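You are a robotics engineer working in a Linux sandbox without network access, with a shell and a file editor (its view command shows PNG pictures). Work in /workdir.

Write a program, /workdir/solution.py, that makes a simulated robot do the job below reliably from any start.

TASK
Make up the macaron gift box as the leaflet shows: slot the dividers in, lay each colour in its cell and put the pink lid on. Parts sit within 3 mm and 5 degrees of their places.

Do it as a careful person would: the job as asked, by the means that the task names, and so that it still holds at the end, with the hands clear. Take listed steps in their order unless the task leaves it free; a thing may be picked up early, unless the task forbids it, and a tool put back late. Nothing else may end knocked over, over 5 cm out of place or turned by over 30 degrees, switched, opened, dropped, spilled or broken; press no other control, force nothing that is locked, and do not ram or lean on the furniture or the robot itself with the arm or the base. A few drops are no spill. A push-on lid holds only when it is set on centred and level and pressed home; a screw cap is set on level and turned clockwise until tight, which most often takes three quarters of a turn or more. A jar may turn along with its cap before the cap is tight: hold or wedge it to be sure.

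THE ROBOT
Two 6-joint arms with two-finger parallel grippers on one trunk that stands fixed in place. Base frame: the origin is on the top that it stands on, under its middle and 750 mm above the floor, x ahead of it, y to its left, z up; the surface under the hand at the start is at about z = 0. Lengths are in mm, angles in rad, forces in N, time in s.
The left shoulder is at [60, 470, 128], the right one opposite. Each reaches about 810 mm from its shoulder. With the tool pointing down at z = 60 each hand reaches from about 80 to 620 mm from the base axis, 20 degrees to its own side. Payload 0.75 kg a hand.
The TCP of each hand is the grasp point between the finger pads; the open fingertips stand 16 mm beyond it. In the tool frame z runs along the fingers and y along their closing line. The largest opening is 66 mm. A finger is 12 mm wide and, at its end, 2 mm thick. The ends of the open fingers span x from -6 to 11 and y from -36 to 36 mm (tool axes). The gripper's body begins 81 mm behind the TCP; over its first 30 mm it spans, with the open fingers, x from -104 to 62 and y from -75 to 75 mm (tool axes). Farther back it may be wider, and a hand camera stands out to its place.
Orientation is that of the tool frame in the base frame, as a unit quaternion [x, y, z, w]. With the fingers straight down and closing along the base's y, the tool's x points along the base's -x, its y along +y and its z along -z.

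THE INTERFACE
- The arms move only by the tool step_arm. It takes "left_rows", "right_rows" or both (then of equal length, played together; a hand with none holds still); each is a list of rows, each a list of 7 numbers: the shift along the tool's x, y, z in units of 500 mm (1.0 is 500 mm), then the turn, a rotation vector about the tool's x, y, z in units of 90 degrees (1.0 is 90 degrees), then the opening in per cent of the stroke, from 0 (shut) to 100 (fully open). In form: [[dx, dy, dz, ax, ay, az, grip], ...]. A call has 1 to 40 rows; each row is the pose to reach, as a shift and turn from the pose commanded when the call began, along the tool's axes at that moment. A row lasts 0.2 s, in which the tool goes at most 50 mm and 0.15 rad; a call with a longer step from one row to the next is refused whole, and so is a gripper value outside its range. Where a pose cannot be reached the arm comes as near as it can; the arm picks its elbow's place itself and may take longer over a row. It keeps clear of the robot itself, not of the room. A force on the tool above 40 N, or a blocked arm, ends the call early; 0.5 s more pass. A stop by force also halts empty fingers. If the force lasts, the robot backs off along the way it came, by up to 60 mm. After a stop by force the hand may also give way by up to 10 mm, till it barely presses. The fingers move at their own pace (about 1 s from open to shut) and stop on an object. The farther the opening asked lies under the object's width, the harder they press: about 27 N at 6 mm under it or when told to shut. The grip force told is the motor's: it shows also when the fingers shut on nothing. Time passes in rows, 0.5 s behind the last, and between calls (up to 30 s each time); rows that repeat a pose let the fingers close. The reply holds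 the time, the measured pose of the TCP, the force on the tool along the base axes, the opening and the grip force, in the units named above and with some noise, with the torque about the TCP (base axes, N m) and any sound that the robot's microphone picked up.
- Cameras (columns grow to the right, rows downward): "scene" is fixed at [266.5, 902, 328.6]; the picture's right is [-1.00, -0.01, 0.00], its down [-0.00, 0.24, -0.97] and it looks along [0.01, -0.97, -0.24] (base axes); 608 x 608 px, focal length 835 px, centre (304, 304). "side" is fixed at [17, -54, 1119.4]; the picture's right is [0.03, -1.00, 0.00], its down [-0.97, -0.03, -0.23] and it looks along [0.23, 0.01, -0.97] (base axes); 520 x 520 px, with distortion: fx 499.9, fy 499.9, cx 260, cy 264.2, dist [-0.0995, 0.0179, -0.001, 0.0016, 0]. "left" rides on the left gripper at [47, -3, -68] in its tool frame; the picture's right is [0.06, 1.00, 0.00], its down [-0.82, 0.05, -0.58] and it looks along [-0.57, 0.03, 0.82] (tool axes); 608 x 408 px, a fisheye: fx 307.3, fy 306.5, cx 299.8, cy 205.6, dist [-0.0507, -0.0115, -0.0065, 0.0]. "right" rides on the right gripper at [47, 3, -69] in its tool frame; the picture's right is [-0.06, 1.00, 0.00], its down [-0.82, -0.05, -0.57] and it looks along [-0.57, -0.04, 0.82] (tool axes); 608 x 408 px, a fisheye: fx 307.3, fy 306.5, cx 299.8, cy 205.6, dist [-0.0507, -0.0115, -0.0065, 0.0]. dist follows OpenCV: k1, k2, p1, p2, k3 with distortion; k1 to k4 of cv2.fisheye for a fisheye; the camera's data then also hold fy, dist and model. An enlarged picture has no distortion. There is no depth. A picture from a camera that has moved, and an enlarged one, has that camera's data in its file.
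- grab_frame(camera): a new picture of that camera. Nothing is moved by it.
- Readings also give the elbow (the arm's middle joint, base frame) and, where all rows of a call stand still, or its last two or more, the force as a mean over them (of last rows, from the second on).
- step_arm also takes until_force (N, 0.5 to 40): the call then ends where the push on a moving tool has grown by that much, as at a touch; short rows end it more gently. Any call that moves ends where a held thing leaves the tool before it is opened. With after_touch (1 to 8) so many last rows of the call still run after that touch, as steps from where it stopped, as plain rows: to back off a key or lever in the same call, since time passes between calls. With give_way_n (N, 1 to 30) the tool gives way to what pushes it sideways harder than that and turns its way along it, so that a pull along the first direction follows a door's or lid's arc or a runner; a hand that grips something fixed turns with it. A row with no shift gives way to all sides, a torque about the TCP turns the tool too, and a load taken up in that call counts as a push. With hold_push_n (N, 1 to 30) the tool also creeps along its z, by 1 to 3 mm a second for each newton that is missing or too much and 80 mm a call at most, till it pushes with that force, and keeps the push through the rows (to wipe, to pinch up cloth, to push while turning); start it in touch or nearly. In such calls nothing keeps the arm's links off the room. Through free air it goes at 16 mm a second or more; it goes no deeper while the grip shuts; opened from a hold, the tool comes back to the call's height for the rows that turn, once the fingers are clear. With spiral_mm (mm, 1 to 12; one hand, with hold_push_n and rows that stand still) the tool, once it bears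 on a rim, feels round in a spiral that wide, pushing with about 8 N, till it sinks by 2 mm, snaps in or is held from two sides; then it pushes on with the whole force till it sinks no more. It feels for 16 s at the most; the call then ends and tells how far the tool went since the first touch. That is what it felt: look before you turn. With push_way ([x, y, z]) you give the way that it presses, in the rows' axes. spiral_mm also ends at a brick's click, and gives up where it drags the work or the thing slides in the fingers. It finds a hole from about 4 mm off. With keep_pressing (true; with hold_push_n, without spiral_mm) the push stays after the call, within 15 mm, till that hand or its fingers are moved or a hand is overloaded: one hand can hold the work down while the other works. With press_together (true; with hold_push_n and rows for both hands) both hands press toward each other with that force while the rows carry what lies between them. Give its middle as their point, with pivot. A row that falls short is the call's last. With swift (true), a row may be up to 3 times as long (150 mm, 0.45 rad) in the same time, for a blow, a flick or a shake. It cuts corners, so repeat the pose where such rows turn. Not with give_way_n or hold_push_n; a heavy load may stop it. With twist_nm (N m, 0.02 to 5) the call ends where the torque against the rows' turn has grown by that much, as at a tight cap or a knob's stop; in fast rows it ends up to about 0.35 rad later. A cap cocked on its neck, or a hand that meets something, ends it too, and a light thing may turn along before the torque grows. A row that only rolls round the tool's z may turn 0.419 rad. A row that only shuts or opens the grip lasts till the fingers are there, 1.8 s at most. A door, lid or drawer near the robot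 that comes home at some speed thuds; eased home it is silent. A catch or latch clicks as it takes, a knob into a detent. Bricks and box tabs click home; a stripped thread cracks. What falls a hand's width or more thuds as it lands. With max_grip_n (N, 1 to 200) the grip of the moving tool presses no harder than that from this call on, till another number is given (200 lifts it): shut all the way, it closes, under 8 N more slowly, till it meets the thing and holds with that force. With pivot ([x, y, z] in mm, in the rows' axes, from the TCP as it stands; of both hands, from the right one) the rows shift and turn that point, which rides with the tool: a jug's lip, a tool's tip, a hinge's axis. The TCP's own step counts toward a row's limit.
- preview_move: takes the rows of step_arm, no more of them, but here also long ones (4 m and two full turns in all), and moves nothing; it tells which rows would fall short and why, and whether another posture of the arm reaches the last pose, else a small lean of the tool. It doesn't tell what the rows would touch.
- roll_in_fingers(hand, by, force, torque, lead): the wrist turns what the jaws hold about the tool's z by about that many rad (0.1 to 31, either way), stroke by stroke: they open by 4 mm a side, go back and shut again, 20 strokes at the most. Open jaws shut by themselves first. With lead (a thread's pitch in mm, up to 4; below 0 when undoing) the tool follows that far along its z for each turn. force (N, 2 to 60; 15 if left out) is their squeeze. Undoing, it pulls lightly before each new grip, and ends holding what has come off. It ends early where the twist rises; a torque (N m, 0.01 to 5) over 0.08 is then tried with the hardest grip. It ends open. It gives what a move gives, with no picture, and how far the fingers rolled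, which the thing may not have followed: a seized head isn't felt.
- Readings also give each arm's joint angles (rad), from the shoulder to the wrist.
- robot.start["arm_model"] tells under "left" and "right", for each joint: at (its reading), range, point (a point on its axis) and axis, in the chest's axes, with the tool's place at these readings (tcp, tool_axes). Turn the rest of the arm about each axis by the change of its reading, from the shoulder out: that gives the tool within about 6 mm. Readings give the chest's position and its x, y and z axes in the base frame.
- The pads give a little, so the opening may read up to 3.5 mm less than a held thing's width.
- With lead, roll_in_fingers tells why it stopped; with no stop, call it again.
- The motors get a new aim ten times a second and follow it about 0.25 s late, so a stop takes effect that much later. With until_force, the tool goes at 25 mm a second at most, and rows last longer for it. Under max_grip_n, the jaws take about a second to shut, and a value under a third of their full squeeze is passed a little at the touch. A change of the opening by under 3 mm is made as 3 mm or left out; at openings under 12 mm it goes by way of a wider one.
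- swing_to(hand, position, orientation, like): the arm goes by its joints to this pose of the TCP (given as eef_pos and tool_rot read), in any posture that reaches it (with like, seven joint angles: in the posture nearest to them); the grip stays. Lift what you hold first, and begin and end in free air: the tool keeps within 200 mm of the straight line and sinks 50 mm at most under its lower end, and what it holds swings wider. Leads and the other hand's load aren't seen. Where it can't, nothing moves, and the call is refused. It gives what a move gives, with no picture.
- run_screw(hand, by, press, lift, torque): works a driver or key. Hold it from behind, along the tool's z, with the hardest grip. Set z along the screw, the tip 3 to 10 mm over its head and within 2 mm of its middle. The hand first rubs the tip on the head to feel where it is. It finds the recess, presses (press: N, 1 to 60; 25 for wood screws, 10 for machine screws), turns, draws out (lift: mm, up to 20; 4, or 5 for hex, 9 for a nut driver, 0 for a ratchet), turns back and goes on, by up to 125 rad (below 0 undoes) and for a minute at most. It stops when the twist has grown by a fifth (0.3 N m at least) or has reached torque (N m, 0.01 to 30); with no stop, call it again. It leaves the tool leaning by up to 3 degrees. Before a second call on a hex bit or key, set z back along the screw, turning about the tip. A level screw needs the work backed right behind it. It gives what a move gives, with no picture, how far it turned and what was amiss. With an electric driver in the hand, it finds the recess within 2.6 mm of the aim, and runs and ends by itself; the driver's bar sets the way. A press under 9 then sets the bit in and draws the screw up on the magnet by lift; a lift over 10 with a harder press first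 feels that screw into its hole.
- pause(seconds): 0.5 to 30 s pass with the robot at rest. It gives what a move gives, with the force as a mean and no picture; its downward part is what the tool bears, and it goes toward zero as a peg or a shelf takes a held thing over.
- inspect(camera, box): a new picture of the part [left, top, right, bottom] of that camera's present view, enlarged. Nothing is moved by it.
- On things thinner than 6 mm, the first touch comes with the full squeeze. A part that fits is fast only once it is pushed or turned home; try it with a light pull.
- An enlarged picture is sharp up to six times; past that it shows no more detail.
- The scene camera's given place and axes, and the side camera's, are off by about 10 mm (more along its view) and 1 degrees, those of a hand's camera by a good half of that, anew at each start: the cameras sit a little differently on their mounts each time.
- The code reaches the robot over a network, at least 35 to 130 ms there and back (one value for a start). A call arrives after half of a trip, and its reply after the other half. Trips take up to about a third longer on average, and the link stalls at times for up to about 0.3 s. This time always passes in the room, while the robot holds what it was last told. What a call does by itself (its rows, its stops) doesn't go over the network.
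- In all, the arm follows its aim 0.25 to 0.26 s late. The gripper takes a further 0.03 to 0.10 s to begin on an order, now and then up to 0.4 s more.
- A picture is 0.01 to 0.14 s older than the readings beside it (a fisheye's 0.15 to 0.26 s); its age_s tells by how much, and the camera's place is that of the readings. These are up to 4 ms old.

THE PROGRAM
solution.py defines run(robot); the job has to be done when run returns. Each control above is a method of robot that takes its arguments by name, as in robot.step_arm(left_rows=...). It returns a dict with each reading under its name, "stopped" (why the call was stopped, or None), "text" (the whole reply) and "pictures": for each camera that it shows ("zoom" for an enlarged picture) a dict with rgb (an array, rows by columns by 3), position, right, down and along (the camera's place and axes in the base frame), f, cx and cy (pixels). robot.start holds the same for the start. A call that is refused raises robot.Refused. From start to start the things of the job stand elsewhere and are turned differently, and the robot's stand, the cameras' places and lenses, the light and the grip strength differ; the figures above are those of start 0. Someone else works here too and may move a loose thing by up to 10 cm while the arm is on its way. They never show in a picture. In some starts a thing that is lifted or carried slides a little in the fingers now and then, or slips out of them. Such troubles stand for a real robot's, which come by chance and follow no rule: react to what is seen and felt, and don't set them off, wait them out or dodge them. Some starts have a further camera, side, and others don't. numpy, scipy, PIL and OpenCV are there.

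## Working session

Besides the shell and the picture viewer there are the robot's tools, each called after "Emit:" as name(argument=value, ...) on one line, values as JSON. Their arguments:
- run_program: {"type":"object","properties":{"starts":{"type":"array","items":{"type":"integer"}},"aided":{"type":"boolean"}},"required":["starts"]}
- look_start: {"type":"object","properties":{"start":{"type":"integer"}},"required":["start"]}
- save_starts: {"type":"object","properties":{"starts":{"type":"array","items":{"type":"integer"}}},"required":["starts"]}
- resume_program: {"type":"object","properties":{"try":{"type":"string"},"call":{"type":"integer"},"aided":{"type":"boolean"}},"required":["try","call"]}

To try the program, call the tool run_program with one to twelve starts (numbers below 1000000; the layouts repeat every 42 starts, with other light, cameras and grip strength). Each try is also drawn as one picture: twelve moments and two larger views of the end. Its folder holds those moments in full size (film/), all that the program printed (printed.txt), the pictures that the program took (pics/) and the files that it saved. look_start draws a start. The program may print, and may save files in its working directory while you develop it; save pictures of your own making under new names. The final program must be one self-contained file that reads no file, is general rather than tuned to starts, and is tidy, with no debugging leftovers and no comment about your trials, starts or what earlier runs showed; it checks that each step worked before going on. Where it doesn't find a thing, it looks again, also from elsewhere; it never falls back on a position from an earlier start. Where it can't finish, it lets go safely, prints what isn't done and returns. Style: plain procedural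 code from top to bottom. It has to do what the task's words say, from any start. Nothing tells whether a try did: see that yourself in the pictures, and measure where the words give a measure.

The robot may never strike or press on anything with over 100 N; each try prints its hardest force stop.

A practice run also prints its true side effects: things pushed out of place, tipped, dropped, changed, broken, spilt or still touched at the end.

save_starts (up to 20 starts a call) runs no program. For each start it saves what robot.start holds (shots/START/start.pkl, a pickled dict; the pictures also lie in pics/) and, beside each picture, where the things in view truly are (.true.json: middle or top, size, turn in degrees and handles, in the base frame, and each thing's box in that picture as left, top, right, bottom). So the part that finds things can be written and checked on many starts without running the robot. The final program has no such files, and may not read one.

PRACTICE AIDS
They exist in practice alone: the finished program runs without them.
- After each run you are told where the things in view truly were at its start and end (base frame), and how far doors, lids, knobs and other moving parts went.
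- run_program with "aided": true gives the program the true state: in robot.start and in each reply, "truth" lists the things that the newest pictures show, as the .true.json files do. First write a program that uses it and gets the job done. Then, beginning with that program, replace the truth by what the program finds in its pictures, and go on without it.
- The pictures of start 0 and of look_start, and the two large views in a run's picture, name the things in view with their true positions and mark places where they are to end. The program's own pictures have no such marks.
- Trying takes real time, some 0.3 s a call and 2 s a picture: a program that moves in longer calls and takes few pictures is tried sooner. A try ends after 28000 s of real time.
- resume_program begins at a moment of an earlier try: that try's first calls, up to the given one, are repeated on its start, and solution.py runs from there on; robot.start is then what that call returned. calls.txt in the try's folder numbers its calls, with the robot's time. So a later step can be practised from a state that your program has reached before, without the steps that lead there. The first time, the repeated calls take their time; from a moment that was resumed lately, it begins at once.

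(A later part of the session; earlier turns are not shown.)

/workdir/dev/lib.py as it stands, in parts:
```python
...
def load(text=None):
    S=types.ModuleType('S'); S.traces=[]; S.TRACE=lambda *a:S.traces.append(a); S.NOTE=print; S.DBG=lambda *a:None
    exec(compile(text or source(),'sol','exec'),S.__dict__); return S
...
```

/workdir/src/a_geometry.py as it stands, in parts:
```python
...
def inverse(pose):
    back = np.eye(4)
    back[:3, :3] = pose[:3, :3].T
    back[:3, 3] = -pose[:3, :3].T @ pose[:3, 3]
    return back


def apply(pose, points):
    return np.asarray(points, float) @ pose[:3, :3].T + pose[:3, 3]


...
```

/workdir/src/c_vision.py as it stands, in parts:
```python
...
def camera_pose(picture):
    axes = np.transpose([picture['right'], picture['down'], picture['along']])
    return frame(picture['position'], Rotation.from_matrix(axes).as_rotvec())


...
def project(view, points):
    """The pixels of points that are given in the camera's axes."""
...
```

```bash
cd /workdir && sed -n 1360,1825p solution.py
```

```text
def pitched(name, seat, inboard, height, slope):
    """A divider's pose in the box: its near end so far from the wall and over the rim, its far end higher by slope."""
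    half = half_length(name)
    near_end = frame((inboard - half - 0.5, 0, RIM - FLOOR + height), (0, -slope / (2 * half), 0))
    return seat @ near_end @ frame((half, 0, 0))


def end_heights(name):
    """How high a divider's two lower corners are over the box's floor."""
    return apply(against_box(name), [(-half_length(name), 0, 0), (half_length(name), 0, 0)])[:, 2] - FLOOR


def see_divider(robot, name):
    look(robot, 'right', 'rack')
    return refine(take_view(robot, 'right'), name, (3, 0.7, 0.5, 0.02, 0.005, 0.01))


def fetch_divider(robot, name, work):
    options = [[raised(things[name]['pose'] @ turn @ DIVIDER_GRIP, 55), work] for turn in HALF_TURNS]
    place(name, things[name]['pose'] @ HALF_TURNS[easiest('right', options)])
    take(robot, 'right', name, DIVIDER_GRIP, lambda: see_divider(robot, name), 20, 200, (0.35, 4))
    rise(robot, 'right', 50, 8)


def edge_grips(name):
    """Grips across a divider's two long edges, each far enough from its middle to leave room for the other hand."""
    return [turn @ frame((side * along, 0, DIVIDER_HEIGHT / 2), (-np.pi / 2, 0, 0)) @ pointing((0, 0, -4), heading)
            for along in np.arange(26, half_length(name) - 5, 8) for side in (-1, 1)
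            for heading in (0, np.pi) for turn in HALF_TURNS]


def plan_divider_grip(name, hands):
    """The first of some hands that reaches a fallen divider, its grip with most room, and the fingers' opening."""
    pose, overturned = things[name]['pose'], frame((0, 0, DIVIDER_HEIGHT), (np.pi, 0, 0))
    grips = [(way_up @ turn @ DIVIDER_GRIP, 12) for way_up in (frame(), overturned) for turn in HALF_TURNS]
    grips += [(grip, 31) for grip in edge_grips(name)]
    grips = [(grip, opening) for grip, opening in grips if (pose @ grip)[2, 2] < -0.6]
    options = [[drawn_back(pose @ grip, 55), pose @ grip] for grip, _ in grips]
    costs = [10 * max(0, 2.5 - finger_space(name, drawn_back(pose @ grip, 6), opening)) + abs(grip[0, 3]) / 20
             for grip, opening in grips]
    for hand in hands:
        if any(reachable(hand, option) for option in options):
            return (hand, *grips[easiest(hand, options, costs)])
    raise RuntimeError(f'the {name} lies where it cannot be taken')


def pick_up_divider(robot, name):
    """Finds a fallen divider and takes it: by its faces if it stands, else lightly by its edges.

    One that stands upside down is laid flat first.
    """
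    hands = sorted(HANDS, key=lambda hand: np.linalg.norm(middle_of(name) - shoulder(hand)))
    find(robot, hands[0], name)
    study(robot, hands[0], name)
    hand, grip, opening = plan_divider_grip(name, hands)
    park(robot, other_hand(hand))
    by_faces, upside_down = opening < DIVIDER_HEIGHT, grip[2, 2] > 0.5

    def sight():
        return refine(take_view(robot, hand), name, (3, 3, 1.5, 0.03, 0.01, 0.03), 0.4)

    if by_faces and not upside_down:
        place(name, things[name]['pose'] @ grip @ inverse(DIVIDER_GRIP))
        grip = DIVIDER_GRIP
    if by_faces:
        take(robot, hand, name, grip, sight, opening, 200, (0.35, 4))
    else:
        target = approach(robot, hand, name, grip, sight, opening)
        settle(robot, hand, drawn_back(target, 9), pace=8)
        move(robot, hand, target, 3, touching=True)
        move(robot, hand, things[hand]['pose'], touching=True)
        grasp(robot, hand, name, grip, 8, (19, 26))
    move(robot, hand, drawn_back(things[hand]['pose'], 20), 5, touching=True)
    rise(robot, hand, 75, 10)
    if upside_down:
        tip_over(robot, name)


def hand_over(robot, name):
    """Tilts a divider that is held by its edges toward the other hand, which takes it by its faces."""
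    giver, thing = things[name]['on'], things[name]
    taker = other_hand(giver)

    def sight(hand=taker, slack=(2, 3, 0.3, 0.02, 0.002, 0.02), least=0.4):
        return refine(take_view(robot, hand), name, slack, least)

    require(sight(giver, (3, 3, 3, 0.08, 0.08, 0.03), 0.3), f'the {name} is not to be seen in the fingers')
    within = inverse(thing['pose']) @ things[giver]['pose']
    if within[0, 3] < 0:
        place(name, thing['pose'] @ HALF_TURNS[1])
    lean = np.sign(within[0, 3] * within[1, 3]) * np.pi / 4
    poses = [upright((300, y, 95), heading + turn) @ frame(turn=(lean, 0, 0))
             for y in (-130, -60, 0) for heading in (0.2, 0, -0.2) for turn in (0, np.pi)]
    poses = [pose for pose in poses if pose[1, 2] * shoulder(taker)[1] > 0 and reachable(giver, [tool_for(name, pose)])]
    options = [[drawn_back(pose @ DIVIDER_GRIP, 55), pose @ DIVIDER_GRIP] for pose in poses]
    pose = poses[easiest(taker, options, [pose[1, 3] / 40 for pose in poses])]
    park(robot, taker)
    require(travel(robot, giver, tool_for(name, pose), 85, 20), f'the {giver} hand does not reach the other')
    travel(robot, taker, thing['pose'] @ frame((0, 60 * np.sign(lean), 0)) @ drawn_back(DIVIDER_GRIP, 100))
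    require(sight(taker, (8, 8, 8, 0.06, 0.06, 0.06), 0.55), f'the {name} is not to be seen')
    take(robot, taker, name, DIVIDER_GRIP, sight, 14, 200, (0.35, 4))
    arms[giver]['load'] = None
    thing['taken_at'] = raised(in_box(SEATS[name]), RIM - FLOOR) @ DIVIDER_GRIP
    set_fingers(robot, giver, 36)
    lift_off(robot, giver)
    park(robot, giver)


def line_up_divider(robot, name, seat):
    """Holds a divider just over its slot, and measures it there from above and from the side."""
    hand, ready = things[name]['on'], pitched(name, seat, 2.3, 7, 13)
    for _ in range(3):
        move(robot, hand, tool_for(name, in_box(ready)), 15)
        square_up(hand, name, DIVIDER_GRIP)
        require(refine(take_view(robot, hand), 'box', (3, 3, 1, 0.005, 0.005, 0.02)), 'the box has moved')
        require(watch(robot, name, (5, 0.3, 5, 0.005, 0.08, 0.003)), f'the {name} is not to be seen in the fingers')
        if np.abs(twist(inverse(ready) @ against_box(name)) * (1, 1, 1, 50, 100, 100)).max() < 3:
            return True
    return False


def feed_divider(robot, name, seat):
    """Dips a divider's near end between its ribs and keeps it against the wall while the far end follows.

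    The box slides along a little. It is drawn away from its middle, so that it doesn't turn.
    """
    loose, inside = (4, 0.7, 5, 0.01, 0.08, 0.01), RIM - FLOOR - 2.5
    carry(robot, name, in_box(pitched(name, seat, 2.3, -6, 13)))
    if end_heights(name)[0] > inside:
        return False
    outward = apply(seat, (-half_length(name), 0, -FLOOR)) / half_length(name)
    for _ in range(2):
        for draw, slope in ((1.5, 12), (5, 1)):
            carry(robot, name, in_box(frame(draw * outward) @ pitched(name, seat, -0.5, -6, slope)), 1.5)
        view = take_view(robot, things[name]['on'])
        if not (refine(view, 'box', (4, 4, 1, 0.005, 0.005, 0.02)) and watch(robot, name, loose)):
            return False
        if end_heights(name).max() < inside:
            break
    else:
        return False
    for depth in (1.5, 4):
        carry(robot, name, raised(in_box(seat), -depth))
        watch(robot, name, loose, 0.25)
        if end_heights(name).max() < 2.3:
            return True
    return False


def slot_in(robot, anew, name):
    for _ in range(2):
        if things[name]['on'] is None:
            pick_up_divider(robot, name)
    require(things[name]['on'], f'the {name} is upside down')
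    if things[name]['on'] in HANDS and things[name]['width'] > 10:
        hand_over(robot, name)
    hand = 'left' if things[name]['on'] == 'left' else 'right'
    if anew:
        find(robot, hand, 'box')
    bring_box_within_reach(robot)
    if anew and things[name]['on'] == 'rack':
        find(robot, 'right', 'rack', UNSURE)
    seats = [SEATS[name] @ turn for turn in HALF_TURNS]
    ways = [[pitched(name, seat, 48.5 - half_length(name), 45, 13), pitched(name, seat, 2.3, 20, 13)] for seat in seats]
    choice = easiest(hand, [[in_box(pose) @ DIVIDER_GRIP for pose in way] for way in ways])
    seat, (over, near) = seats[choice], ways[choice]
    post_watcher(robot, hand, in_box(near) @ DIVIDER_GRIP)
    if things[name]['on'] == 'rack':
        fetch_divider(robot, name, in_box(over) @ DIVIDER_GRIP)
    bring_over_box(robot, name, over)
    for _ in range(4):
        if line_up_divider(robot, name, seat) and feed_divider(robot, name, seat):
            break
        rise(robot, hand, 55, 8)
    else:
        raise RuntimeError(f'the {name} did not go in')
    let_go(robot, name, 14)
    require(watch(robot, name, (2, 0.5, 4, 0.01, 0.04, 0.005), 0.25), f'the {name} is not to be seen in its slot')
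    require(end_heights(name).max() < 2.5, f'the {name} stands too high')
    place(name, in_box(seat))
    things[name]['on'] = 'box'
    look(robot, hand, 'box')


# ---------------------------------------------------------------- the macarons

MACARONS = {f'{COLOUR_NAMES[colour]} macaron {1 + (cell[1] < 0)}': cell for cell, colour in PLAN.items()}
LEANS = (0, 0.1, 0.2, 0.3)
MACARON_GRIPS = [pointing((4 * lean, 0, MACARON_HEIGHT - 11.5), 0, lean) for lean in LEANS]
DIAGONALS = np.pi / 4 * np.array((1, 5, 3, 7))


def off_centre(name, cell):
    """How far a macaron is from the middle of a cell's floor."""
    return against_box(name)[:3, 3] - (cell + (FLOOR,))


def cell_round(name):
    """The cell in which a macaron lies, if any."""
    return next((cell for cell in PLAN if np.linalg.norm(off_centre(name, cell)) < 12), None)


def finger_room(name, tool):
    """How near the fingers come to the box and the other macarons when they stand open round one."""
    tips = apply(tool, [(3, -31, 16), (3, 31, 16)])
    others = [thing['pose'][:2, 3] for other, thing in things.items() if 'macaron' in other and other != name]
    outside = np.abs(apply(inverse(things['box']['pose']), tips)[:, :2]) - (102, 52)
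    return min(np.linalg.norm(tips[:, None, :2] - others, axis=2).min() - 20, outside.max(1).min())


def most_upright(tools, height):
    """The index of the tool pose that leans least, of those that the left arm reaches up to a height over them."""
    options = [[raised(tool, height)] for tool in tools]
    return easiest('left', options, [200 * np.hypot(*tool[:2, 2]) for tool in tools])


def measure_macaron(robot, name, slack):
    """Measures a macaron and the box in one picture. Returns whether both are about where expected."""
    view = take_view(robot, 'left')
    return refine(view, 'box', (4, 4, 2, 0.005, 0.005, 0.02)) and refine(view, name, slack + LEVEL, 0.3)


def nudge_macaron(robot, name, cell):
    """Shuts the fingers loosely on a macaron along a diagonal of its cell, which slides it to the middle."""
    headings = DIAGONALS[2:] if np.prod(off_centre(name, cell)[:2]) > 0 else DIAGONALS[:2]
    grips = [pointing(cell + (RIM - 1.5,), heading, lean) for heading in headings for lean in LEANS]
    grip = grips[most_upright([in_box(grip) for grip in grips], 20)]
    arms['left']['opening'] = 47
    travel(robot, 'left', raised(in_box(grip), 15))
    for _ in range(2):
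        require(measure_macaron(robot, name, (3, 3, 0.3)), f'the {name} is no longer where it was')
        settle(robot, 'left', in_box(grip), (0.7, 1.2), 5)
    set_fingers(robot, 'left', 40.5, 3)
    set_fingers(robot, 'left', 46)
    lift_off(robot, 'left')
    place(name, in_box(frame(cell + (FLOOR,))))


def centre_macaron(robot, name, cell, tolerance):
    """Sees to it that a macaron lies flat in the middle of a cell."""
    for _ in range(4):
        require(measure_macaron(robot, name, (3, 3, 0.3)), f'the {name} is not to be seen in its cell')
        if np.linalg.norm(off_centre(name, cell)) < tolerance:
            return
        nudge_macaron(robot, name, cell)
    raise RuntimeError(f'the {name} is not in the middle of its cell')


def fetch_macaron(robot, name, grip, work):
    """Takes a macaron with the fingers clear of its neighbours, or in two corners if it fell into a cell."""
    cell, headings, opening = cell_round(name), np.arange(24) * np.pi / 12, 56
    if cell:
        centre_macaron(robot, name, cell, 1.9)
        headings, opening = heading_of(things['box']['pose']) + DIAGONALS, 46
    poses = [upright(things[name]['pose'][:3, 3], heading) for heading in headings]
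    options = [[raised(pose @ grip, 55), pose @ grip, work] for pose in poses]
    costs = [2 * np.clip(14 - finger_room(name, option[0]), 0, 20) for option in options]
    place(name, poses[easiest('left', options, costs)])
    take(robot, 'left', name, grip, lambda: look(robot, 'left', name), opening, 3, (36, 43))
    rise(robot, 'left', 62, 10)


def lay_macaron_flat(robot, name):
    """Takes a macaron that leans or stands on its edge where the fingers have room, and tips it over."""
    study(robot, 'left', name)
    pose, points = things[name]['pose'], outline(name, things[name]['pose'])
    turns = np.arange(16) * np.pi / 8
    tools = [pointing(middle_of(name) - (0, 0, 1), np.arctan2(pose[1, 2], pose[0, 2]) + turn) for turn in turns]
    openings = [np.ptp(points @ tool[:3, 1]) + 6 for tool in tools]
    costs = [10 * max(0, 2 - finger_space(name, tool, opening)) + 8 * abs(np.sin(2 * turn))
             for tool, opening, turn in zip(tools, openings, turns)]
    choice = easiest('left', [[raised(tool, 55), tool] for tool in tools], costs)
    take(robot, 'left', name, inverse(pose) @ tools[choice],
         lambda: refine(take_view(robot, 'left'), name, (3, 3, 2, 0.03, 0.03, 0.01), 0.3),
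         openings[choice], 3, (20, 46))
    rise(robot, 'left', 75, 10)
    tip_over(robot, name)
    find(robot, 'left', name)


def lower_macaron(robot, name, seat):
    """Lowers a macaron into its cell, with the fingers in two of the corners."""
    cell = MACARONS[name]
    bring_over_box(robot, name, raised(seat, 75))
    move(robot, 'left', tool_for(name, raised(in_box(seat), 33)), 15)
    require(measure_macaron(robot, name, (5, 0.5, 5)), f'the {name} is not to be seen over its cell')
    carry(robot, name, raised(in_box(seat), 12))
    for _ in range(3):
        settle(robot, 'left', tool_for(name, raised(in_box(seat), 1.5)), (0.8, 1.2), 5)
        require(measure_macaron(robot, name, (2, 0.5, 2)), f'the {name} is not to be seen in its cell')
        if np.linalg.norm(off_centre(name, cell)[:2]) < 1.2 and off_centre(name, cell)[2] < 3.5:
            break
    require(off_centre(name, cell)[2] < 6, f'the {name} did not go into its cell')
    let_go(robot, name, 44)
    place(name, in_box(seat))


def plan_macaron(name, seats):
    """One of some seats for a macaron, and the most upright grip that reaches both the macaron and that seat."""
    position = things[name]['pose'][:3, 3]
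    above = raised(upright(position, bearing('left', position)), 75)
    plans = [(seat, grip) for grip in MACARON_GRIPS if reachable('left', [above @ grip]) for seat in seats]
    return plans[most_upright([in_box(seat) @ grip for seat, grip in plans], 95)]


def lay_macaron(robot, anew, name):
    """Lays a macaron in its cell or, if it lies there already, makes sure that it does so well."""
    cell, thing = MACARONS[name], things[name]
    if anew:
        find(robot, 'left', 'box')
    if (anew or is_unseen(name)) and thing['on'] != 'left':
        thing['on'] = None
        find(robot, 'left', name)
        if abs(thing['pose'][2, 2]) < 0.97:
            lay_macaron_flat(robot, name)
    bring_box_within_reach(robot)
    park(robot, 'right')
    seats = [upright(cell + (FLOOR,), heading) for heading in DIAGONALS]
    tools = [tool_for(name, in_box(seat)) for seat in seats] if thing['on'] == 'left' else []
    if any(reachable('left', [raised(tool, 75)]) for tool in tools):
        lower_macaron(robot, name, seats[most_upright(tools, 75)])
    else:
        if thing['on'] == 'left':
            put_back(robot, 'left')
        seat, grip = plan_macaron(name, seats)
        work = raised(in_box(seat) @ grip, 66)
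        if cell_round(name) == cell:
            travel(robot, 'left', work)
        else:
            fetch_macaron(robot, name, grip, work)
            lower_macaron(robot, name, seat)
    thing['on'] = 'box'
    centre_macaron(robot, name, cell, 2.6 if anew else 1.9)


# ---------------------------------------------------------------- the lid

LID_GRIP = pointing((0, 0, LID_HEIGHT + 3.5), np.pi / 2)
LID_SLACK = (5, 5, 5, 0.04, 0.04, 0.04)


def lid_offsets(seat):
    """How far the lid's lower corners are from their places: the most sideways, and the most in height."""
    corners = np.array([(x, y, 0) for x in (-105, 105) for y in (-55, 55)])
    misses = apply(inverse(seat) @ against_box('lid'), corners) - corners
    return np.abs(misses[:, :2]).max(), misses[:, 2].max()


def lid_sits(robot, seat):
    """Whether the left camera sees the lid all the way down on the box."""
    seen = watch(robot, 'lid', LID_SLACK, 0.4)
    return seen and lid_offsets(seat)[0] < 6 and lid_offsets(seat)[1] < 3


def fetch_lid(robot, work, slack):
    options = [[raised(things['lid']['pose'] @ turn @ LID_GRIP, 55), work] for turn in HALF_TURNS]
    place('lid', things['lid']['pose'] @ HALF_TURNS[easiest('right', options)])
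    take(robot, 'right', 'lid', LID_GRIP, lambda: look(robot, 'right', 'lid', slack), 40, 200, (8, 25))
    rise(robot, 'right', 85, 10)


def put_lid_on(robot, anew):
    if anew and things['lid']['on'] != 'right':
        find(robot, 'right', 'lid', UNSURE)
    covered = things['lid']['on'] != 'right' and np.linalg.norm(against_box('lid')[:2, 3]) < 105
    if anew and not covered:
        find(robot, 'left', 'box')
    seats = [frame((0, 0, PLINTH)) @ turn for turn in HALF_TURNS]
    works = [[raised(in_box(seat) @ LID_GRIP, 45)] for seat in seats]
    choice = easiest('right', works)
    seat, work = seats[choice], works[choice][0]
    post_watcher(robot, 'right', work)
    if covered and lid_sits(robot, nearest_turn(seat, against_box('lid'), 2)):
        return
    if things['lid']['on'] != 'right':
        fetch_lid(robot, work, ASKEW if anew else RESTING)
    require(travel(robot, 'right', tool_for('lid', raised(in_box(seat), 42)), 80, 25), 'the box is out of reach')
    for _ in range(4):
        require(watch(robot, 'lid', LID_SLACK), 'the lid and the box are not both to be seen')
        if lid_offsets(seat)[0] < 1.6 and lid_offsets(seat)[1] < 34:
            break
        settle(robot, 'right', tool_for('lid', raised(in_box(seat), 29)), pace=10)
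    for height in (12, -2, -10, 0):
        carry(robot, 'lid', raised(in_box(seat), height))
        watch(robot, 'lid', LID_SLACK, 0.4)
        require(lid_offsets(seat)[1] < max(height, 0) + 6, 'the lid caught on the rim')
    let_go(robot, 'lid', 34)
    require(lid_sits(robot, seat), 'the lid does not sit on the box')


# ---------------------------------------------------------------- the job

def set_up(robot):
    """Starts afresh, with the things that are yet to be found far under the table."""
    for store in (arms, things, sightings):
        store.clear()
    room.update(wall=-570, reach=UPRIGHT_REACH, watcher='left', post=None)
    for hand in HANDS:
        set_up_arm(robot, hand)
    add_thing('box', box_shape(), UNSEEN)
    add_thing('lid', lid_shape(), UNSEEN)
    add_thing('rack', rack_shape(), UNSEEN)
    for row, name in enumerate(SEATS):
        shape = divider_shape(48.5, [0], False) if row else divider_shape(98.5, [-50, 0, 50], True)
        add_thing(name, shape, UNSEEN @ frame((0, 48 - 32 * row, 8)), 'rack')
    for name, cell in MACARONS.items():
        add_thing(name, macaron_shape(PLAN[cell]), UNSEEN)
    add_thing('black macaron', macaron_shape(FINGER), UNSEEN)


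def look_round(robot, anew):
    """Calibrates both arms on the things, and notes where the macarons seem to be."""
    if anew:
        sightings.clear()
    find_wall(survey(robot, 'right', ['box', 'rack', 'lid']))
    views = survey(robot, 'left', ['box'])
    for name in [name for name in things if 'macaron' in name]:
        place(name, (candidates(views, name) + [UNSEEN])[0])


def withdraw(robot):
    """Lifts both hands off the work, and draws the empty ones back. A box in the hand is set down."""
    for hand in sorted(HANDS, key=lambda hand: things[hand]['pose'][2, 3]):
        if arms[hand]['load'] == 'box':
            put_back(robot, hand)
        if arms[hand]['load']:
            rise(robot, hand, 85, 10)
        else:
            lift_off(robot, hand)
            park(robot, hand)


def leave(robot, anew):
    """Puts back what the hands still hold, and takes them clear of the work."""
    withdraw(robot)
    for hand in HANDS:
        if arms[hand]['load']:
            put_back(robot, hand)
            park(robot, hand)


def attempt(robot, step, *arguments):
    """Does a step, and begins it anew with a fresh look where something goes wrong. Returns whether it is done."""
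    for number in range(7):
        try:
            if number:
                withdraw(robot)
            step(robot, number > 0, *arguments)
            return True
        except (RuntimeError, ValueError, IndexError, cv2.error, robot.Refused) as trouble:
            print(f'Trouble: {trouble}.')
    return False


def run(robot):
    set_up(robot)
    steps = [('finding the things', look_round)]
    steps += [(f'the {name}', slot_in, name) for name in SEATS]
    steps += [(f'the {name}', lay_macaron, name) for name in MACARONS]
    steps += [(f'the last look at the {name}', lay_macaron, name) for name in MACARONS]
    steps += [('the lid', put_lid_on)]
    while steps and attempt(robot, *steps[0][1:]):
        steps.pop(0)
    attempt(robot, leave)
    print('Not done: ' + ', '.join(step[0] for step in steps) + '.' if steps else 'The gift box is made up.')
```

```bash
cd /workdir && sed -n 786,803p solution.py && ls . dev tmp | head -120 && ls shots | wc -l && cat dev/build.sh && cat tmp/u5.py
```

```text
def viewpoint(hand, point, heading=None, distance=190, lean=0):
    """A tool pose from which the camera sees a point just short of the fingertips.

    The tool leans outward by the given angle, or by the nearest one at which the arm gets there.
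    """
    outward = bearing(hand, point)
    heading = outward if heading is None else heading
    for back in range(0, 300, 50):
        for angle in sorted(np.arange(-0.5, 1, 0.1), key=lambda angle: abs(angle - lean)):
            aim = upright(point, outward) @ frame(turn=(0, -angle, 0)) @ upright((0, 0, 0), heading - outward)
            target = aim @ frame((22 - 0.36 * distance, 0, distance), (0, np.pi, 0))
            target[:3, 3] -= back * upright((0, 0, 0), outward)[:3, 0]
            angles = posture(hand, target)
            if angles is not None and not elbow_jut(hand, angles):
                return target
    return things[hand]['pose']


.:
__pycache__
dev
old
pics
runs
shots
solution.py
src
start0
tmp

dev:
base0.py
build.sh
calib.py
errs.py
hook.py
kin.py
lib.py
plot.py
rec.sh
show.py
truth.py
v1.py

tmp:
a.png
an1.py
b.png
big.py
boxcal.pkl
cal2.pkl
col.py
e1.py
e10.py
e2.py
e3.py
e4.py
e5.py
e6.py
e7.py
e8.py
e9.py
ed.py
f1.py
fing.pkl
g1.py
g2.py
g3.py
g4.py
g5.py
g6.py
h1.py
h2.py
h3.py
h4.py
h5.py
j1.py
j2.py
j3.py
j4.py
k1.py
k2.py
kdata.pkl
leaf.pkl
m.py
m1.png
m2.png
m3.png
mont.py
o1.py
pole.npy
px.py
q1.py
q2.py
q3.py
q4.py
q5.py
q6.py
q7.py
q8.py
q9.py
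r1.py
r2.py
r3.py
raw.pkl
reach.py
series.pkl
summ.py
t1.py
t10.py
t11.py
t12.py
t13.py
t14.py
t2.py
t3.py
t4.py
t5.py
t6.py
t7.py
t8.py
t9.py
u1.py
u2.py
u3.py
u4.py
u5.py
v2.py
z.py
z2.py
42
#!/bin/bash
# build.sh final | build.sh ["resume=('run',k), first='short divider 2', ..."]
cd /workdir
if [ "$1" = final ]; then cat src/*.py | grep -v '#dev$' > solution.py; else cat src/*.py dev/hook.py > solution.py; echo "_CFG.update($1)" >> solution.py; fi
python3 -m py_compile solution.py && wc -l solution.py
import sys; sys.path.insert(0,'/workdir/tmp'); from r3 import *
import glob,os,re
for d in sorted(glob.glob('/workdir/runs/0[234]*')):
    if not os.path.exists(d+'/notes.txt'): continue
    N=open(d+'/notes.txt').read()
    ev=re.findall(r'\[(\d+)\] TROUBLE the (\w+ macaron \d) slipped',N)
    if not ev: continue
    L=log(os.path.basename(d))
    for k,name in ev:
        k=int(k); p0=L['calls'][k][3][name][0][:3,3] if k<len(L['calls']) else None
        m=[n for n in L['notes'] if n.startswith('[') and int(n[1:n.index(']')])>k and ('recognise '+name in n)]
        if p0 is None or not m: continue
        for n in m[:4]:
            kk=int(n[1:n.index(']')])
            if float(n.split()[5])>.6: break
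        p1=L['calls'][min(kk,len(L['calls'])-1)][3][name][0]; b=np.linalg.inv(L['calls'][k][3]['box'][0])@np.r_[p0,1]
        print(os.path.basename(d)[:3]+'_'+d.split('start')[1],'P' if 'PRACTICE DROP '+name in N else 'R','z%.0f'%p0[2],'box' if abs(b[0])<125 and abs(b[1])<75 else '   ','d%.0f'%np.linalg.norm((p1[:3,3]-p0)[:2]),'up%.1f'%p1[2,2],end=' | ')
```

```bash
cd /workdir && cat dev/hook*.py 2>/dev/null | head -220; grep -n "#dev" src/*.py | head -60
```

```text
# ---- development harness
import pickle as _pk, time as _time, copy as _copy, traceback as _tb
np.set_printoptions(precision=2, suppress=True, linewidth=200)
_LOG = dict(calls=[], notes=[], fits=[], errs=[], snaps=[])
_CFG = dict(resume=None, first=None, last=None, drop=None, tries=7, anew=True)
def NOTE(*a):
    s = '[%d] ' % len(_LOG['calls']) + ' '.join(str(x) for x in a); _LOG['notes'].append(s)
def ERR(hand, goal, touching, distance):
    a = arms[hand]; _LOG['errs'].append((len(_LOG['calls']), hand, distance, difference(things[hand]['pose'], true_tool(hand, goal)[0]), goal - a['angles'], touching))
def TRACE(view, name, samples, scores, r, share, change):
    _LOG['fits'].append((len(_LOG['calls']), name, dict(pixels=samples['pixels'].astype(np.float32), normals=samples['normals'].astype(np.float32)), scores.astype(np.float16), r.astype(np.float16), share, change))
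def _snap():
    return dict(arms={h: dict(a, balks=list(a['balks'])) for h, a in arms.items()}, room=dict(room), n=len(sightings),
                things={n: {k: v for k, v in t.items() if k != 'shape'} for n, t in things.items()})
_DROP = {}
def _practice_drop(k):
    """Opens the fingers on purpose somewhere along a carry."""
    hand = 'left' if 'left_rows' in k else 'right'; name = arms[hand]['load']; cfg = _CFG['drop']
    if not name or not cfg or not any(w in name for w in cfg['names']): return False
    if name not in _DROP: _DROP[name] = _RNG.uniform(*cfg['range'][_RNG.integers(len(cfg['range']))]) if _RNG.random() < cfg.get('p', 1) else np.inf
    rows = np.array(k[hand + '_rows']); path = np.cumsum(np.linalg.norm(np.diff(np.r_[[np.zeros(3)], rows[:, :3] * 500], axis=0), axis=1))
    if path[-1] < _DROP[name]: _DROP[name] -= path[-1]; return False
    i = int(np.searchsorted(path, _DROP[name])); _DROP[name] = np.inf
    rows = np.r_[rows, rows[-1:], rows[-1:]][:i + 3]; rows[i:, 6] = min(100, (things[name]['width'] + 7) / .66)
    k[hand + '_rows'] = rows.tolist(); NOTE('PRACTICE DROP', name); return True
class _Proxy:
    def __init__(s, robot, start): s._r = robot; s.start = start; s.Refused = robot.Refused; _LOG['start'] = start
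    def __getattr__(s, n):
        def call(**k):
            _LOG['snaps'].append(_snap())
            drop = n == 'step_arm' and _practice_drop(k)
            try: r = getattr(s._r, n)(**k)
            except Exception as e:
                _LOG['calls'].append((n, k, {'refused': str(e)}, {})); raise
            if drop:
                hand = 'left' if 'left_rows' in k else 'right'; note_readings(r); r = dict(r, stopped='the held thing left the tool')
                _FAKE.append((hand, twist(inverse(read_tool(hand, arms[hand]['command'])[0] @ frame(np.array(k[hand + '_rows'][-1][:3]) * 500, np.array(k[hand + '_rows'][-1][3:6]) * np.pi / 2)) @ read_tool(hand, arms[hand]['angles'] + .5 * droop(hand, arms[hand]['angles']))[0])))
                row = (_FAKE[-1][1] / np.repeat((500, np.pi / 2), 3)).tolist() + [k[hand + '_rows'][-1][6]]
                r = dict(s._r.step_arm(**{hand + '_rows': [row]}), stopped='the held thing left the tool'); _LOG['extra'] = _LOG.get('extra', []) + [len(_LOG['calls']) + 1]
            _LOG['calls'].append((n, k, r, {a: (t['pose'].copy(), t['on']) for a, t in things.items()})); return r
        return call
_FAKE = []
_run, _set_up, _attempt = run, set_up, attempt
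def set_up(robot):
    _set_up(robot)
    if _CFG['resume']:
        L, k = _OLD, _CFG['resume'][1]
        if 'snaps' in L:
            S = L['snaps'][k]; arms.update(S['arms']); room.update(S['room']); sightings.extend(L['sightings'][:S['n']])
            for n, t in S['things'].items(): things[n].update(t)
        else:
            arms.update(L['arms']); room['wall'] = -600
            for n, (p, on) in L['things'].items(): things[n].update(pose=p, on=on, touches=9)
_STATE = dict(on=None, off=False)
def attempt(robot, step, *a):
    label = a[0] if a else step.__name__
    if step is leave: return _attempt(robot, step, *a)
    if _STATE['off']: return True
    if _CFG['first'] and not _STATE['on']:
        if label != _CFG['first']: return True
        _STATE['on'] = True; real = step
        step = lambda robot, anew, *a: real(robot, anew or _CFG['anew'], *a)
    count = [0]; inner = step
    def limited(robot, anew, *a):
        count[0] += 1
        if count[0] > _CFG['tries']: raise KeyboardInterrupt
        return inner(robot, anew, *a)
    try: done = _attempt(robot, limited, *a)
    except KeyboardInterrupt: done = False
    if label == _CFG['last']: _STATE['off'] = True
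    return done
def run(robot):
    global _OLD, _RNG
    t0 = _time.process_time(); start = robot.start
    if _CFG['resume']: _OLD = _pk.load(open('/workdir/runs/%s/log.pkl' % _CFG['resume'][0], 'rb')); start = _OLD['start']
    _RNG = np.random.default_rng(int(abs(start['left_eef_pos'][0] * 1000 + start['right_eef_pos'][1] * 10)) + _CFG.get('seed', 0))
    try: _run(_Proxy(robot, start))
    except Exception: NOTE(_tb.format_exc()); print('CRASH', _tb.format_exc()[-600:])
    NOTE('cpu', round(_time.process_time() - t0)); _LOG['arms'] = arms; _LOG['sightings'] = sightings; _LOG['snaps'].append(_snap())
    _LOG['things'] = {a: (t['pose'].copy(), t['on']) for a, t in things.items()}
    _pk.dump(_LOG, open('log.pkl', 'wb'))
    open('notes.txt', 'w').write('\n'.join(_LOG['notes']) + '\n')
def DBG(*a): pass
_study, _FLIPPED = study, set()
def study(robot, hand, name):
    _study(robot, hand, name)
    if _CFG.get('flip') and name in SEATS and name not in _FLIPPED and things[name]['pose'][2, 2] > .6:
        _FLIPPED.add(name); place(name, things[name]['pose'] @ frame((0, 0, DIVIDER_HEIGHT), (np.pi, 0, 0))); NOTE('PRACTICE FLIP', name)
_places, _centre, _NUDGED = places_for_box, centre_macaron, set()
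def places_for_box(spaces):
    P = _places(spaces)
    if _CFG.get('far'):
        Q = [p for p in P if _CFG['far'][0] < stretch(p, 'left') < _CFG['far'][1] and leeway(p, 999) > 15]
        i = int(_RNG.integers(max(1, len(Q) // 4))); return Q[i:] or P
    return P
def centre_macaron(robot, name, cell, tolerance):
    if _CFG.get('nudge') and name not in _NUDGED and np.linalg.norm((apply(things['box']['pose'], cell + (0,)) - shoulder('left'))[:2]) > 578:
        _NUDGED.add(name); measure_macaron(robot, name, (3, 3, 0.3)); NOTE('PRACTICE NUDGE', off_centre(name, cell))
        try: nudge_macaron(robot, name, cell)
        except RuntimeError as e: NOTE('nudge failed', e)
    _centre(robot, name, cell, tolerance)
_lay, _STRAYED = lay_macaron, set()
def lay_macaron(robot, anew, name):
    if name in _CFG.get('stray', ()) and name not in _STRAYED:
        _STRAYED.add(name); park(robot, 'right'); spaces = free_room(robot, 'left'); R = _CFG['stray'][name]
        spots = [upright(shoulder('left') * (1, 1, 0) + (R * np.cos(a), R * np.sin(a), 0), a) for a in np.radians(np.arange(-80, -50, 1))]
        spot = max(spots, key=lambda p: min(45, room_round(p[None, :3, 3], spaces)) - p[0, 3] / 100)
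        fetch_macaron(robot, name, MACARON_GRIPS[3], raised(spot @ MACARON_GRIPS[3], 60))
        travel(robot, 'left', tool_for(name, raised(spot, 40)), 60); carry(robot, name, raised(spot, 2)); let_go(robot, name, 50)
        NOTE('PRACTICE STRAY', name, spot[:3, 3]); place(name, UNSEEN); raise RuntimeError('practice')
    _lay(robot, anew, name)
src/c_vision.py:230:    TRACE(view, name, samples, scores, now - goal, share, change)  #dev
src/d_arms.py:180:            NOTE('cut short', hand, reply['stopped'], reply['text'][-420:-130] if not reply['stopped'] else '')  #dev
src/d_arms.py:197:        NOTE('no posture', hand, target[:3, 3], heading_of(target))  #dev
src/d_arms.py:220:    ERR(hand, angles, touching, distance)  #dev
src/e_finding.py:106:    NOTE('wall', room['wall'])  #dev
src/e_finding.py:195:        NOTE('MOVED', name, (pose - expected)[:3, 3], round(share, 2))  #dev
src/e_finding.py:210:    NOTE('recognise', name, round(share, 2), pose[:3, 3], (pose - old)[:3, 3])  #dev
src/e_finding.py:228:    DBG(pose, shares)  #dev
src/e_finding.py:252:    NOTE('fallen', len(views), name, round(score, 2), apply(pose, centre[:3, 3]), pose[2, :3], np.degrees(heading_of(pose)).round())  #dev
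src/e_finding.py:263:    NOTE('refine', view['hand'], name, round(share, 2), twist(inverse(things[name]['pose']) @ pose) * (1, 1, 1, 57.3, 57.3, 57.3))  #dev
src/e_finding.py:296:    NOTE('calibrated', len(sightings), np.sqrt(np.mean(result.fun[32:] ** 2)).round(2), np.abs(result.fun[32:]).max().round(1))  #dev
src/f_handling.py:51:    NOTE('take', name, gap, twist(inverse(things[hand]['pose']) @ thing['pose'] @ grip)[:3])  #dev
src/f_handling.py:74:    NOTE('carry', twist(inverse(pose) @ things[name]['pose']) * (1, 1, 1, 57.3, 57.3, 57.3), arms[things[name]['on']]['gap'])  #dev
src/f_handling.py:147:    NOTE('tip over', name, tool[:3, 3], tool[2, :3])  #dev
src/f_handling.py:186:    NOTE('watch box', round(share, 2), difference(things['box']['pose'], box) * (1, 1, 1, 57.3, 57.3, 57.3))  #dev
src/f_handling.py:255:    NOTE('box move', hand, things['box']['pose'][:3, 3], goal[:3, 3], np.degrees(heading_of(goal)).round(), stretch(goal, 'left'))  #dev
src/f_handling.py:314:    NOTE('plan', len(costs), min(costs, default=None))  #dev
src/f_handling.py:412:        NOTE('fed', end_heights(name))  #dev
src/f_handling.py:449:        NOTE('again', end_heights(name))  #dev
src/f_handling.py:455:    NOTE('left at', end_heights(name))  #dev
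src/f_handling.py:520:        NOTE('lies', cell, off_centre(name, cell))  #dev
src/f_handling.py:551:    NOTE('plan', turns[choice], openings[choice], costs[choice])  #dev
src/f_handling.py:570:        NOTE('release', off_centre(name, cell))  #dev
src/f_handling.py:607:        NOTE('lean', name, round(np.hypot(*grip[:2, 2]), 2), np.linalg.norm((in_box(seat)[:3, 3] - shoulder('left'))[:2]).round())  #dev
src/f_handling.py:633:    NOTE('lid', np.array(lid_offsets(seat)))  #dev
src/f_handling.py:662:        NOTE('lid', np.array(lid_offsets(seat)))  #dev
src/f_handling.py:669:        NOTE('lid', np.array(lid_offsets(seat)))  #dev
src/z_run.py:31:        NOTE('spot', name, things[name]['pose'][:3, 3])  #dev
src/z_run.py:65:            NOTE('TROUBLE', trouble, '' if type(trouble) is RuntimeError else _tb.format_exc())  #dev
src/z_run.py:79:    steps = steps[:1]  #dev
```

```bash
cd /workdir && cat tmp/r3.py | head -30; cat > tmp/w1.py <<'EOF'
import sys; sys.path.insert(0,'/workdir/tmp'); from r3 import *
import glob,os,re
out=[]
for d in sorted(glob.glob('/workdir/runs/03[2-9]*')+glob.glob('/workdir/runs/04*')):
    if not os.path.exists(d+'/log.pkl'): continue
    try: L=log(os.path.basename(d))
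    except Exception as e: continue
    best=1e9; prev=None
    for n,k,r,T in L['calls']:
        if not T: continue
        held=[a for a,(p,on) in T.items() if on=='left' and 'macaron' in a]
        if held and prev and prev[0]==held[0]:
            way=np.linspace(prev[1],T[held[0]][0][:3,3],30)
            best=min(best,np.linalg.norm(way[:,:2]-T['lid'][0][:2,3],axis=1).min())
        prev=(held[0],T[held[0]][0][:3,3]) if held else None
    out.append((os.path.basename(d)[:3]+'_'+d.split('start')[1],round(best) if best<1e8 else None))
print(out)
EOF
timeout 550 python3 tmp/w1.py; ls runs | tail -30; df -h /workdir | tail -1
```

```text
import sys; sys.path.insert(0,'/workdir/tmp'); from r2 import *
def state(S,L,k):
    for n,(p,on) in L['calls'][k-1][3].items():
        S.things[n].update(pose=p,on=on)
    return view_at(S,L,k)
[('032_103', 329), ('032_66', 420), ('032_67', 429), ('032_69', 419), ('032_70', 435), ('032_73', 369), ('032_94', 360), ('032_97', 407), ('033_97', None), ('034_97', None), ('035_97', None), ('036_71', 258), ('036_72', 246), ('036_84', 366), ('036_85', 353), ('036_86', 394), ('036_87', 414), ('036_88', 378), ('036_89', 305), ('036_90', 381), ('036_91', 426), ('036_92', 288), ('036_93', 188), ('039_29', 233), ('039_37', 380), ('039_41', 296), ('039_79', 385), ('040_74', 188), ('040_75', 444), ('040_76', 330), ('040_77', 355), ('040_78', 287), ('040_80', 402), ('041_75', 447), ('041_77', 360), ('041_78', 273)]
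037_start37
037_start38
037_start39
037_start40
037_start41
039_start29
039_start37
039_start41
039_start79
040_start74
040_start75
040_start76
040_start77
040_start78
040_start80
041_start75
041_start77
041_start78
042_start100
042_start111
042_start112
042_start113
042_start114
042_start121
042_start133
042_start68
042_start81
042_start82
042_start83
042_start95
/dev/vda        252G   20G   62G  25% /
```

```bash
cd /workdir && ls runs/042*start133 runs/042*start133/film | head -40; cat runs/042*start133/printed.txt; cat dev/rec.sh; cat tmp/ed.py
```

```text
runs/042_start133:
calls.txt
film
film.png
pics
printed.txt
solution.py

runs/042_start133/film:
00_0s.png
01_27s.png
02_62s.png
03_117s.png
04_162s.png
05_208s.png
06_257s.png
07_319s.png
08_397s.png
09_548s.png
10_679s.png
11_814s.png
Trouble: the red macaron 2 slipped out of the fingers.
Trouble: the red macaron 2 is not to be seen.
Trouble: the red macaron 2 is not to be seen.
Trouble: the red macaron 2 is not to be seen.
Trouble: the red macaron 2 is not to be seen.
Trouble: the red macaron 2 is not to be seen.
Trouble: the red macaron 2 is not to be seen.
Not done: the red macaron 2, the orange macaron 2, the blue macaron 2, the beige macaron 2, the last look at the blue macaron 1, the last look at the beige macaron 1, the last look at the red macaron 1, the last look at the orange macaron 1, the last look at the red macaron 2, the last look at the orange macaron 2, the last look at the blue macaron 2, the last look at the beige macaron 2, the lid.
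#!/bin/bash
for d in /workdir/runs/$1*; do echo == $(basename $d); grep -E "PRACT|recognise (l|s)|TROUB|take (l|s).*div.* 2[0-9]\.|again|cut short.*None|no post|drag|Error|plan" $d/notes.txt | grep -v "slipped" | sed 's/ divider//' | cut -c1-150; done
def sub(f,a,b):
    f='/workdir/src/'+f; s=open(f).read(); assert s.count(a)==1,(f,a[:60],s.count(a)); open(f,'w').write(s.replace(a,b))
def between(f,a,b,new):
    f='/workdir/src/'+f; s=open(f).read(); i=s.index(a); j=s.index(b,i) if b else len(s); open(f,'w').write(s[:i]+new+s[j:])
```

View /workdir/runs/042_start133/film.png

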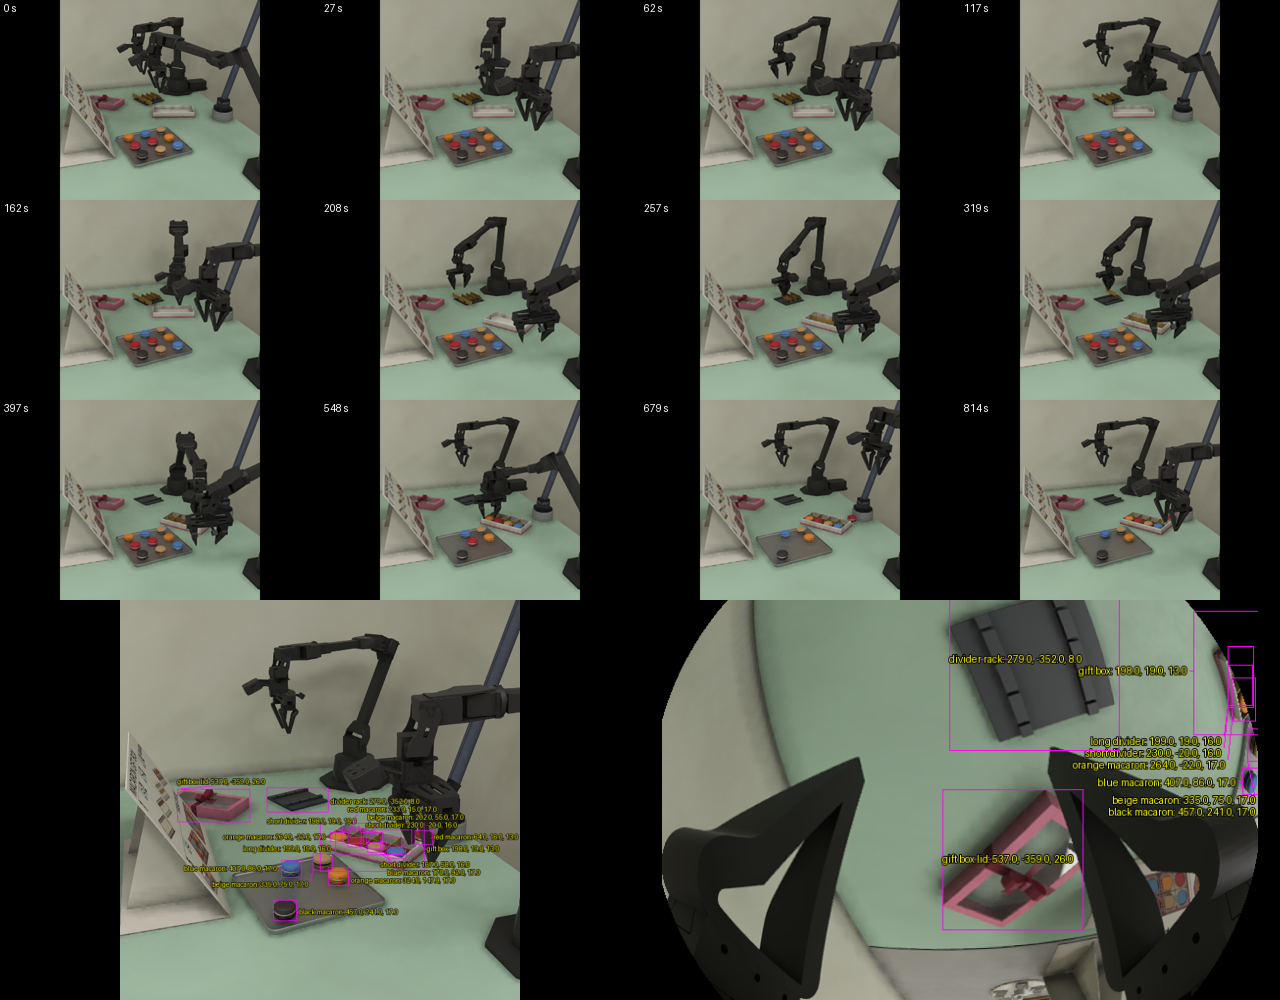

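```bash
cd /workdir && cat > tmp/w2.py <<'EOF'
import sys,pickle,numpy as np,cv2
sys.path.insert(0,'/workdir'); import solution as S
tiles=[]
for s in (0,3,7,11,19,26,33,40):
    st=pickle.load(open(f'shots/{s}/start.pkl','rb')); p=st['pictures']['scene']
    img=np.ascontiguousarray(p['rgb']).copy(); img=cv2.resize(img,None,fx=2,fy=2,interpolation=cv2.INTER_CUBIC)
    back=S.inverse(S.camera_pose(p)); t=np.linspace(0,2*np.pi,24)
    for x,z,r in ((0,0,48),(0,40,48),(0,42,28),(0,95,28),(-50,235,20),(-100,375,20)):
        px=S.project(p,S.apply(back,np.c_[x+r*np.cos(t),r*np.sin(t),np.full(24,z)]))*2
        cv2.polylines(img,[px.astype(np.int32)],True,(255,0,0),1)
    c=S.project(p,S.apply(back,[(0,0,0)]))[0]*2
    pad=cv2.copyMakeBorder(img,700,700,700,700,0); x0,y0=int(c[0])+700-130,int(c[1])+700-560
    tiles.append(pad[y0:y0+640,x0:x0+320]); print(s,st['chest position'],np.round(p['position']),'side' in st['pictures'])
cv2.imwrite('tmp/a.png',np.vstack([np.hstack(tiles[:4]),np.hstack(tiles[4:])])[...,::-1])
EOF
python3 tmp/w2.py
```

```text
0 [-0.0, 0.0, 128.0] [266. 902. 329.] True
3 [-0.2, 0.1, 127.9] [155. 822. 433.] True
7 [0.2, -0.0, 127.9] [ 94. 801. 399.] True
11 [-0.1, -0.0, 128.0] [-395.  593.  515.] True
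19 [-0.2, -0.0, 128.0] [759. 733. 534.] True
26 [-0.0, -0.0, 128.0] [-47. 833. 444.] True
33 [0.1, -0.1, 128.0] [214. 908. 405.] True
40 [0.1, 0.1, 127.8] [112. 935. 345.] True
```

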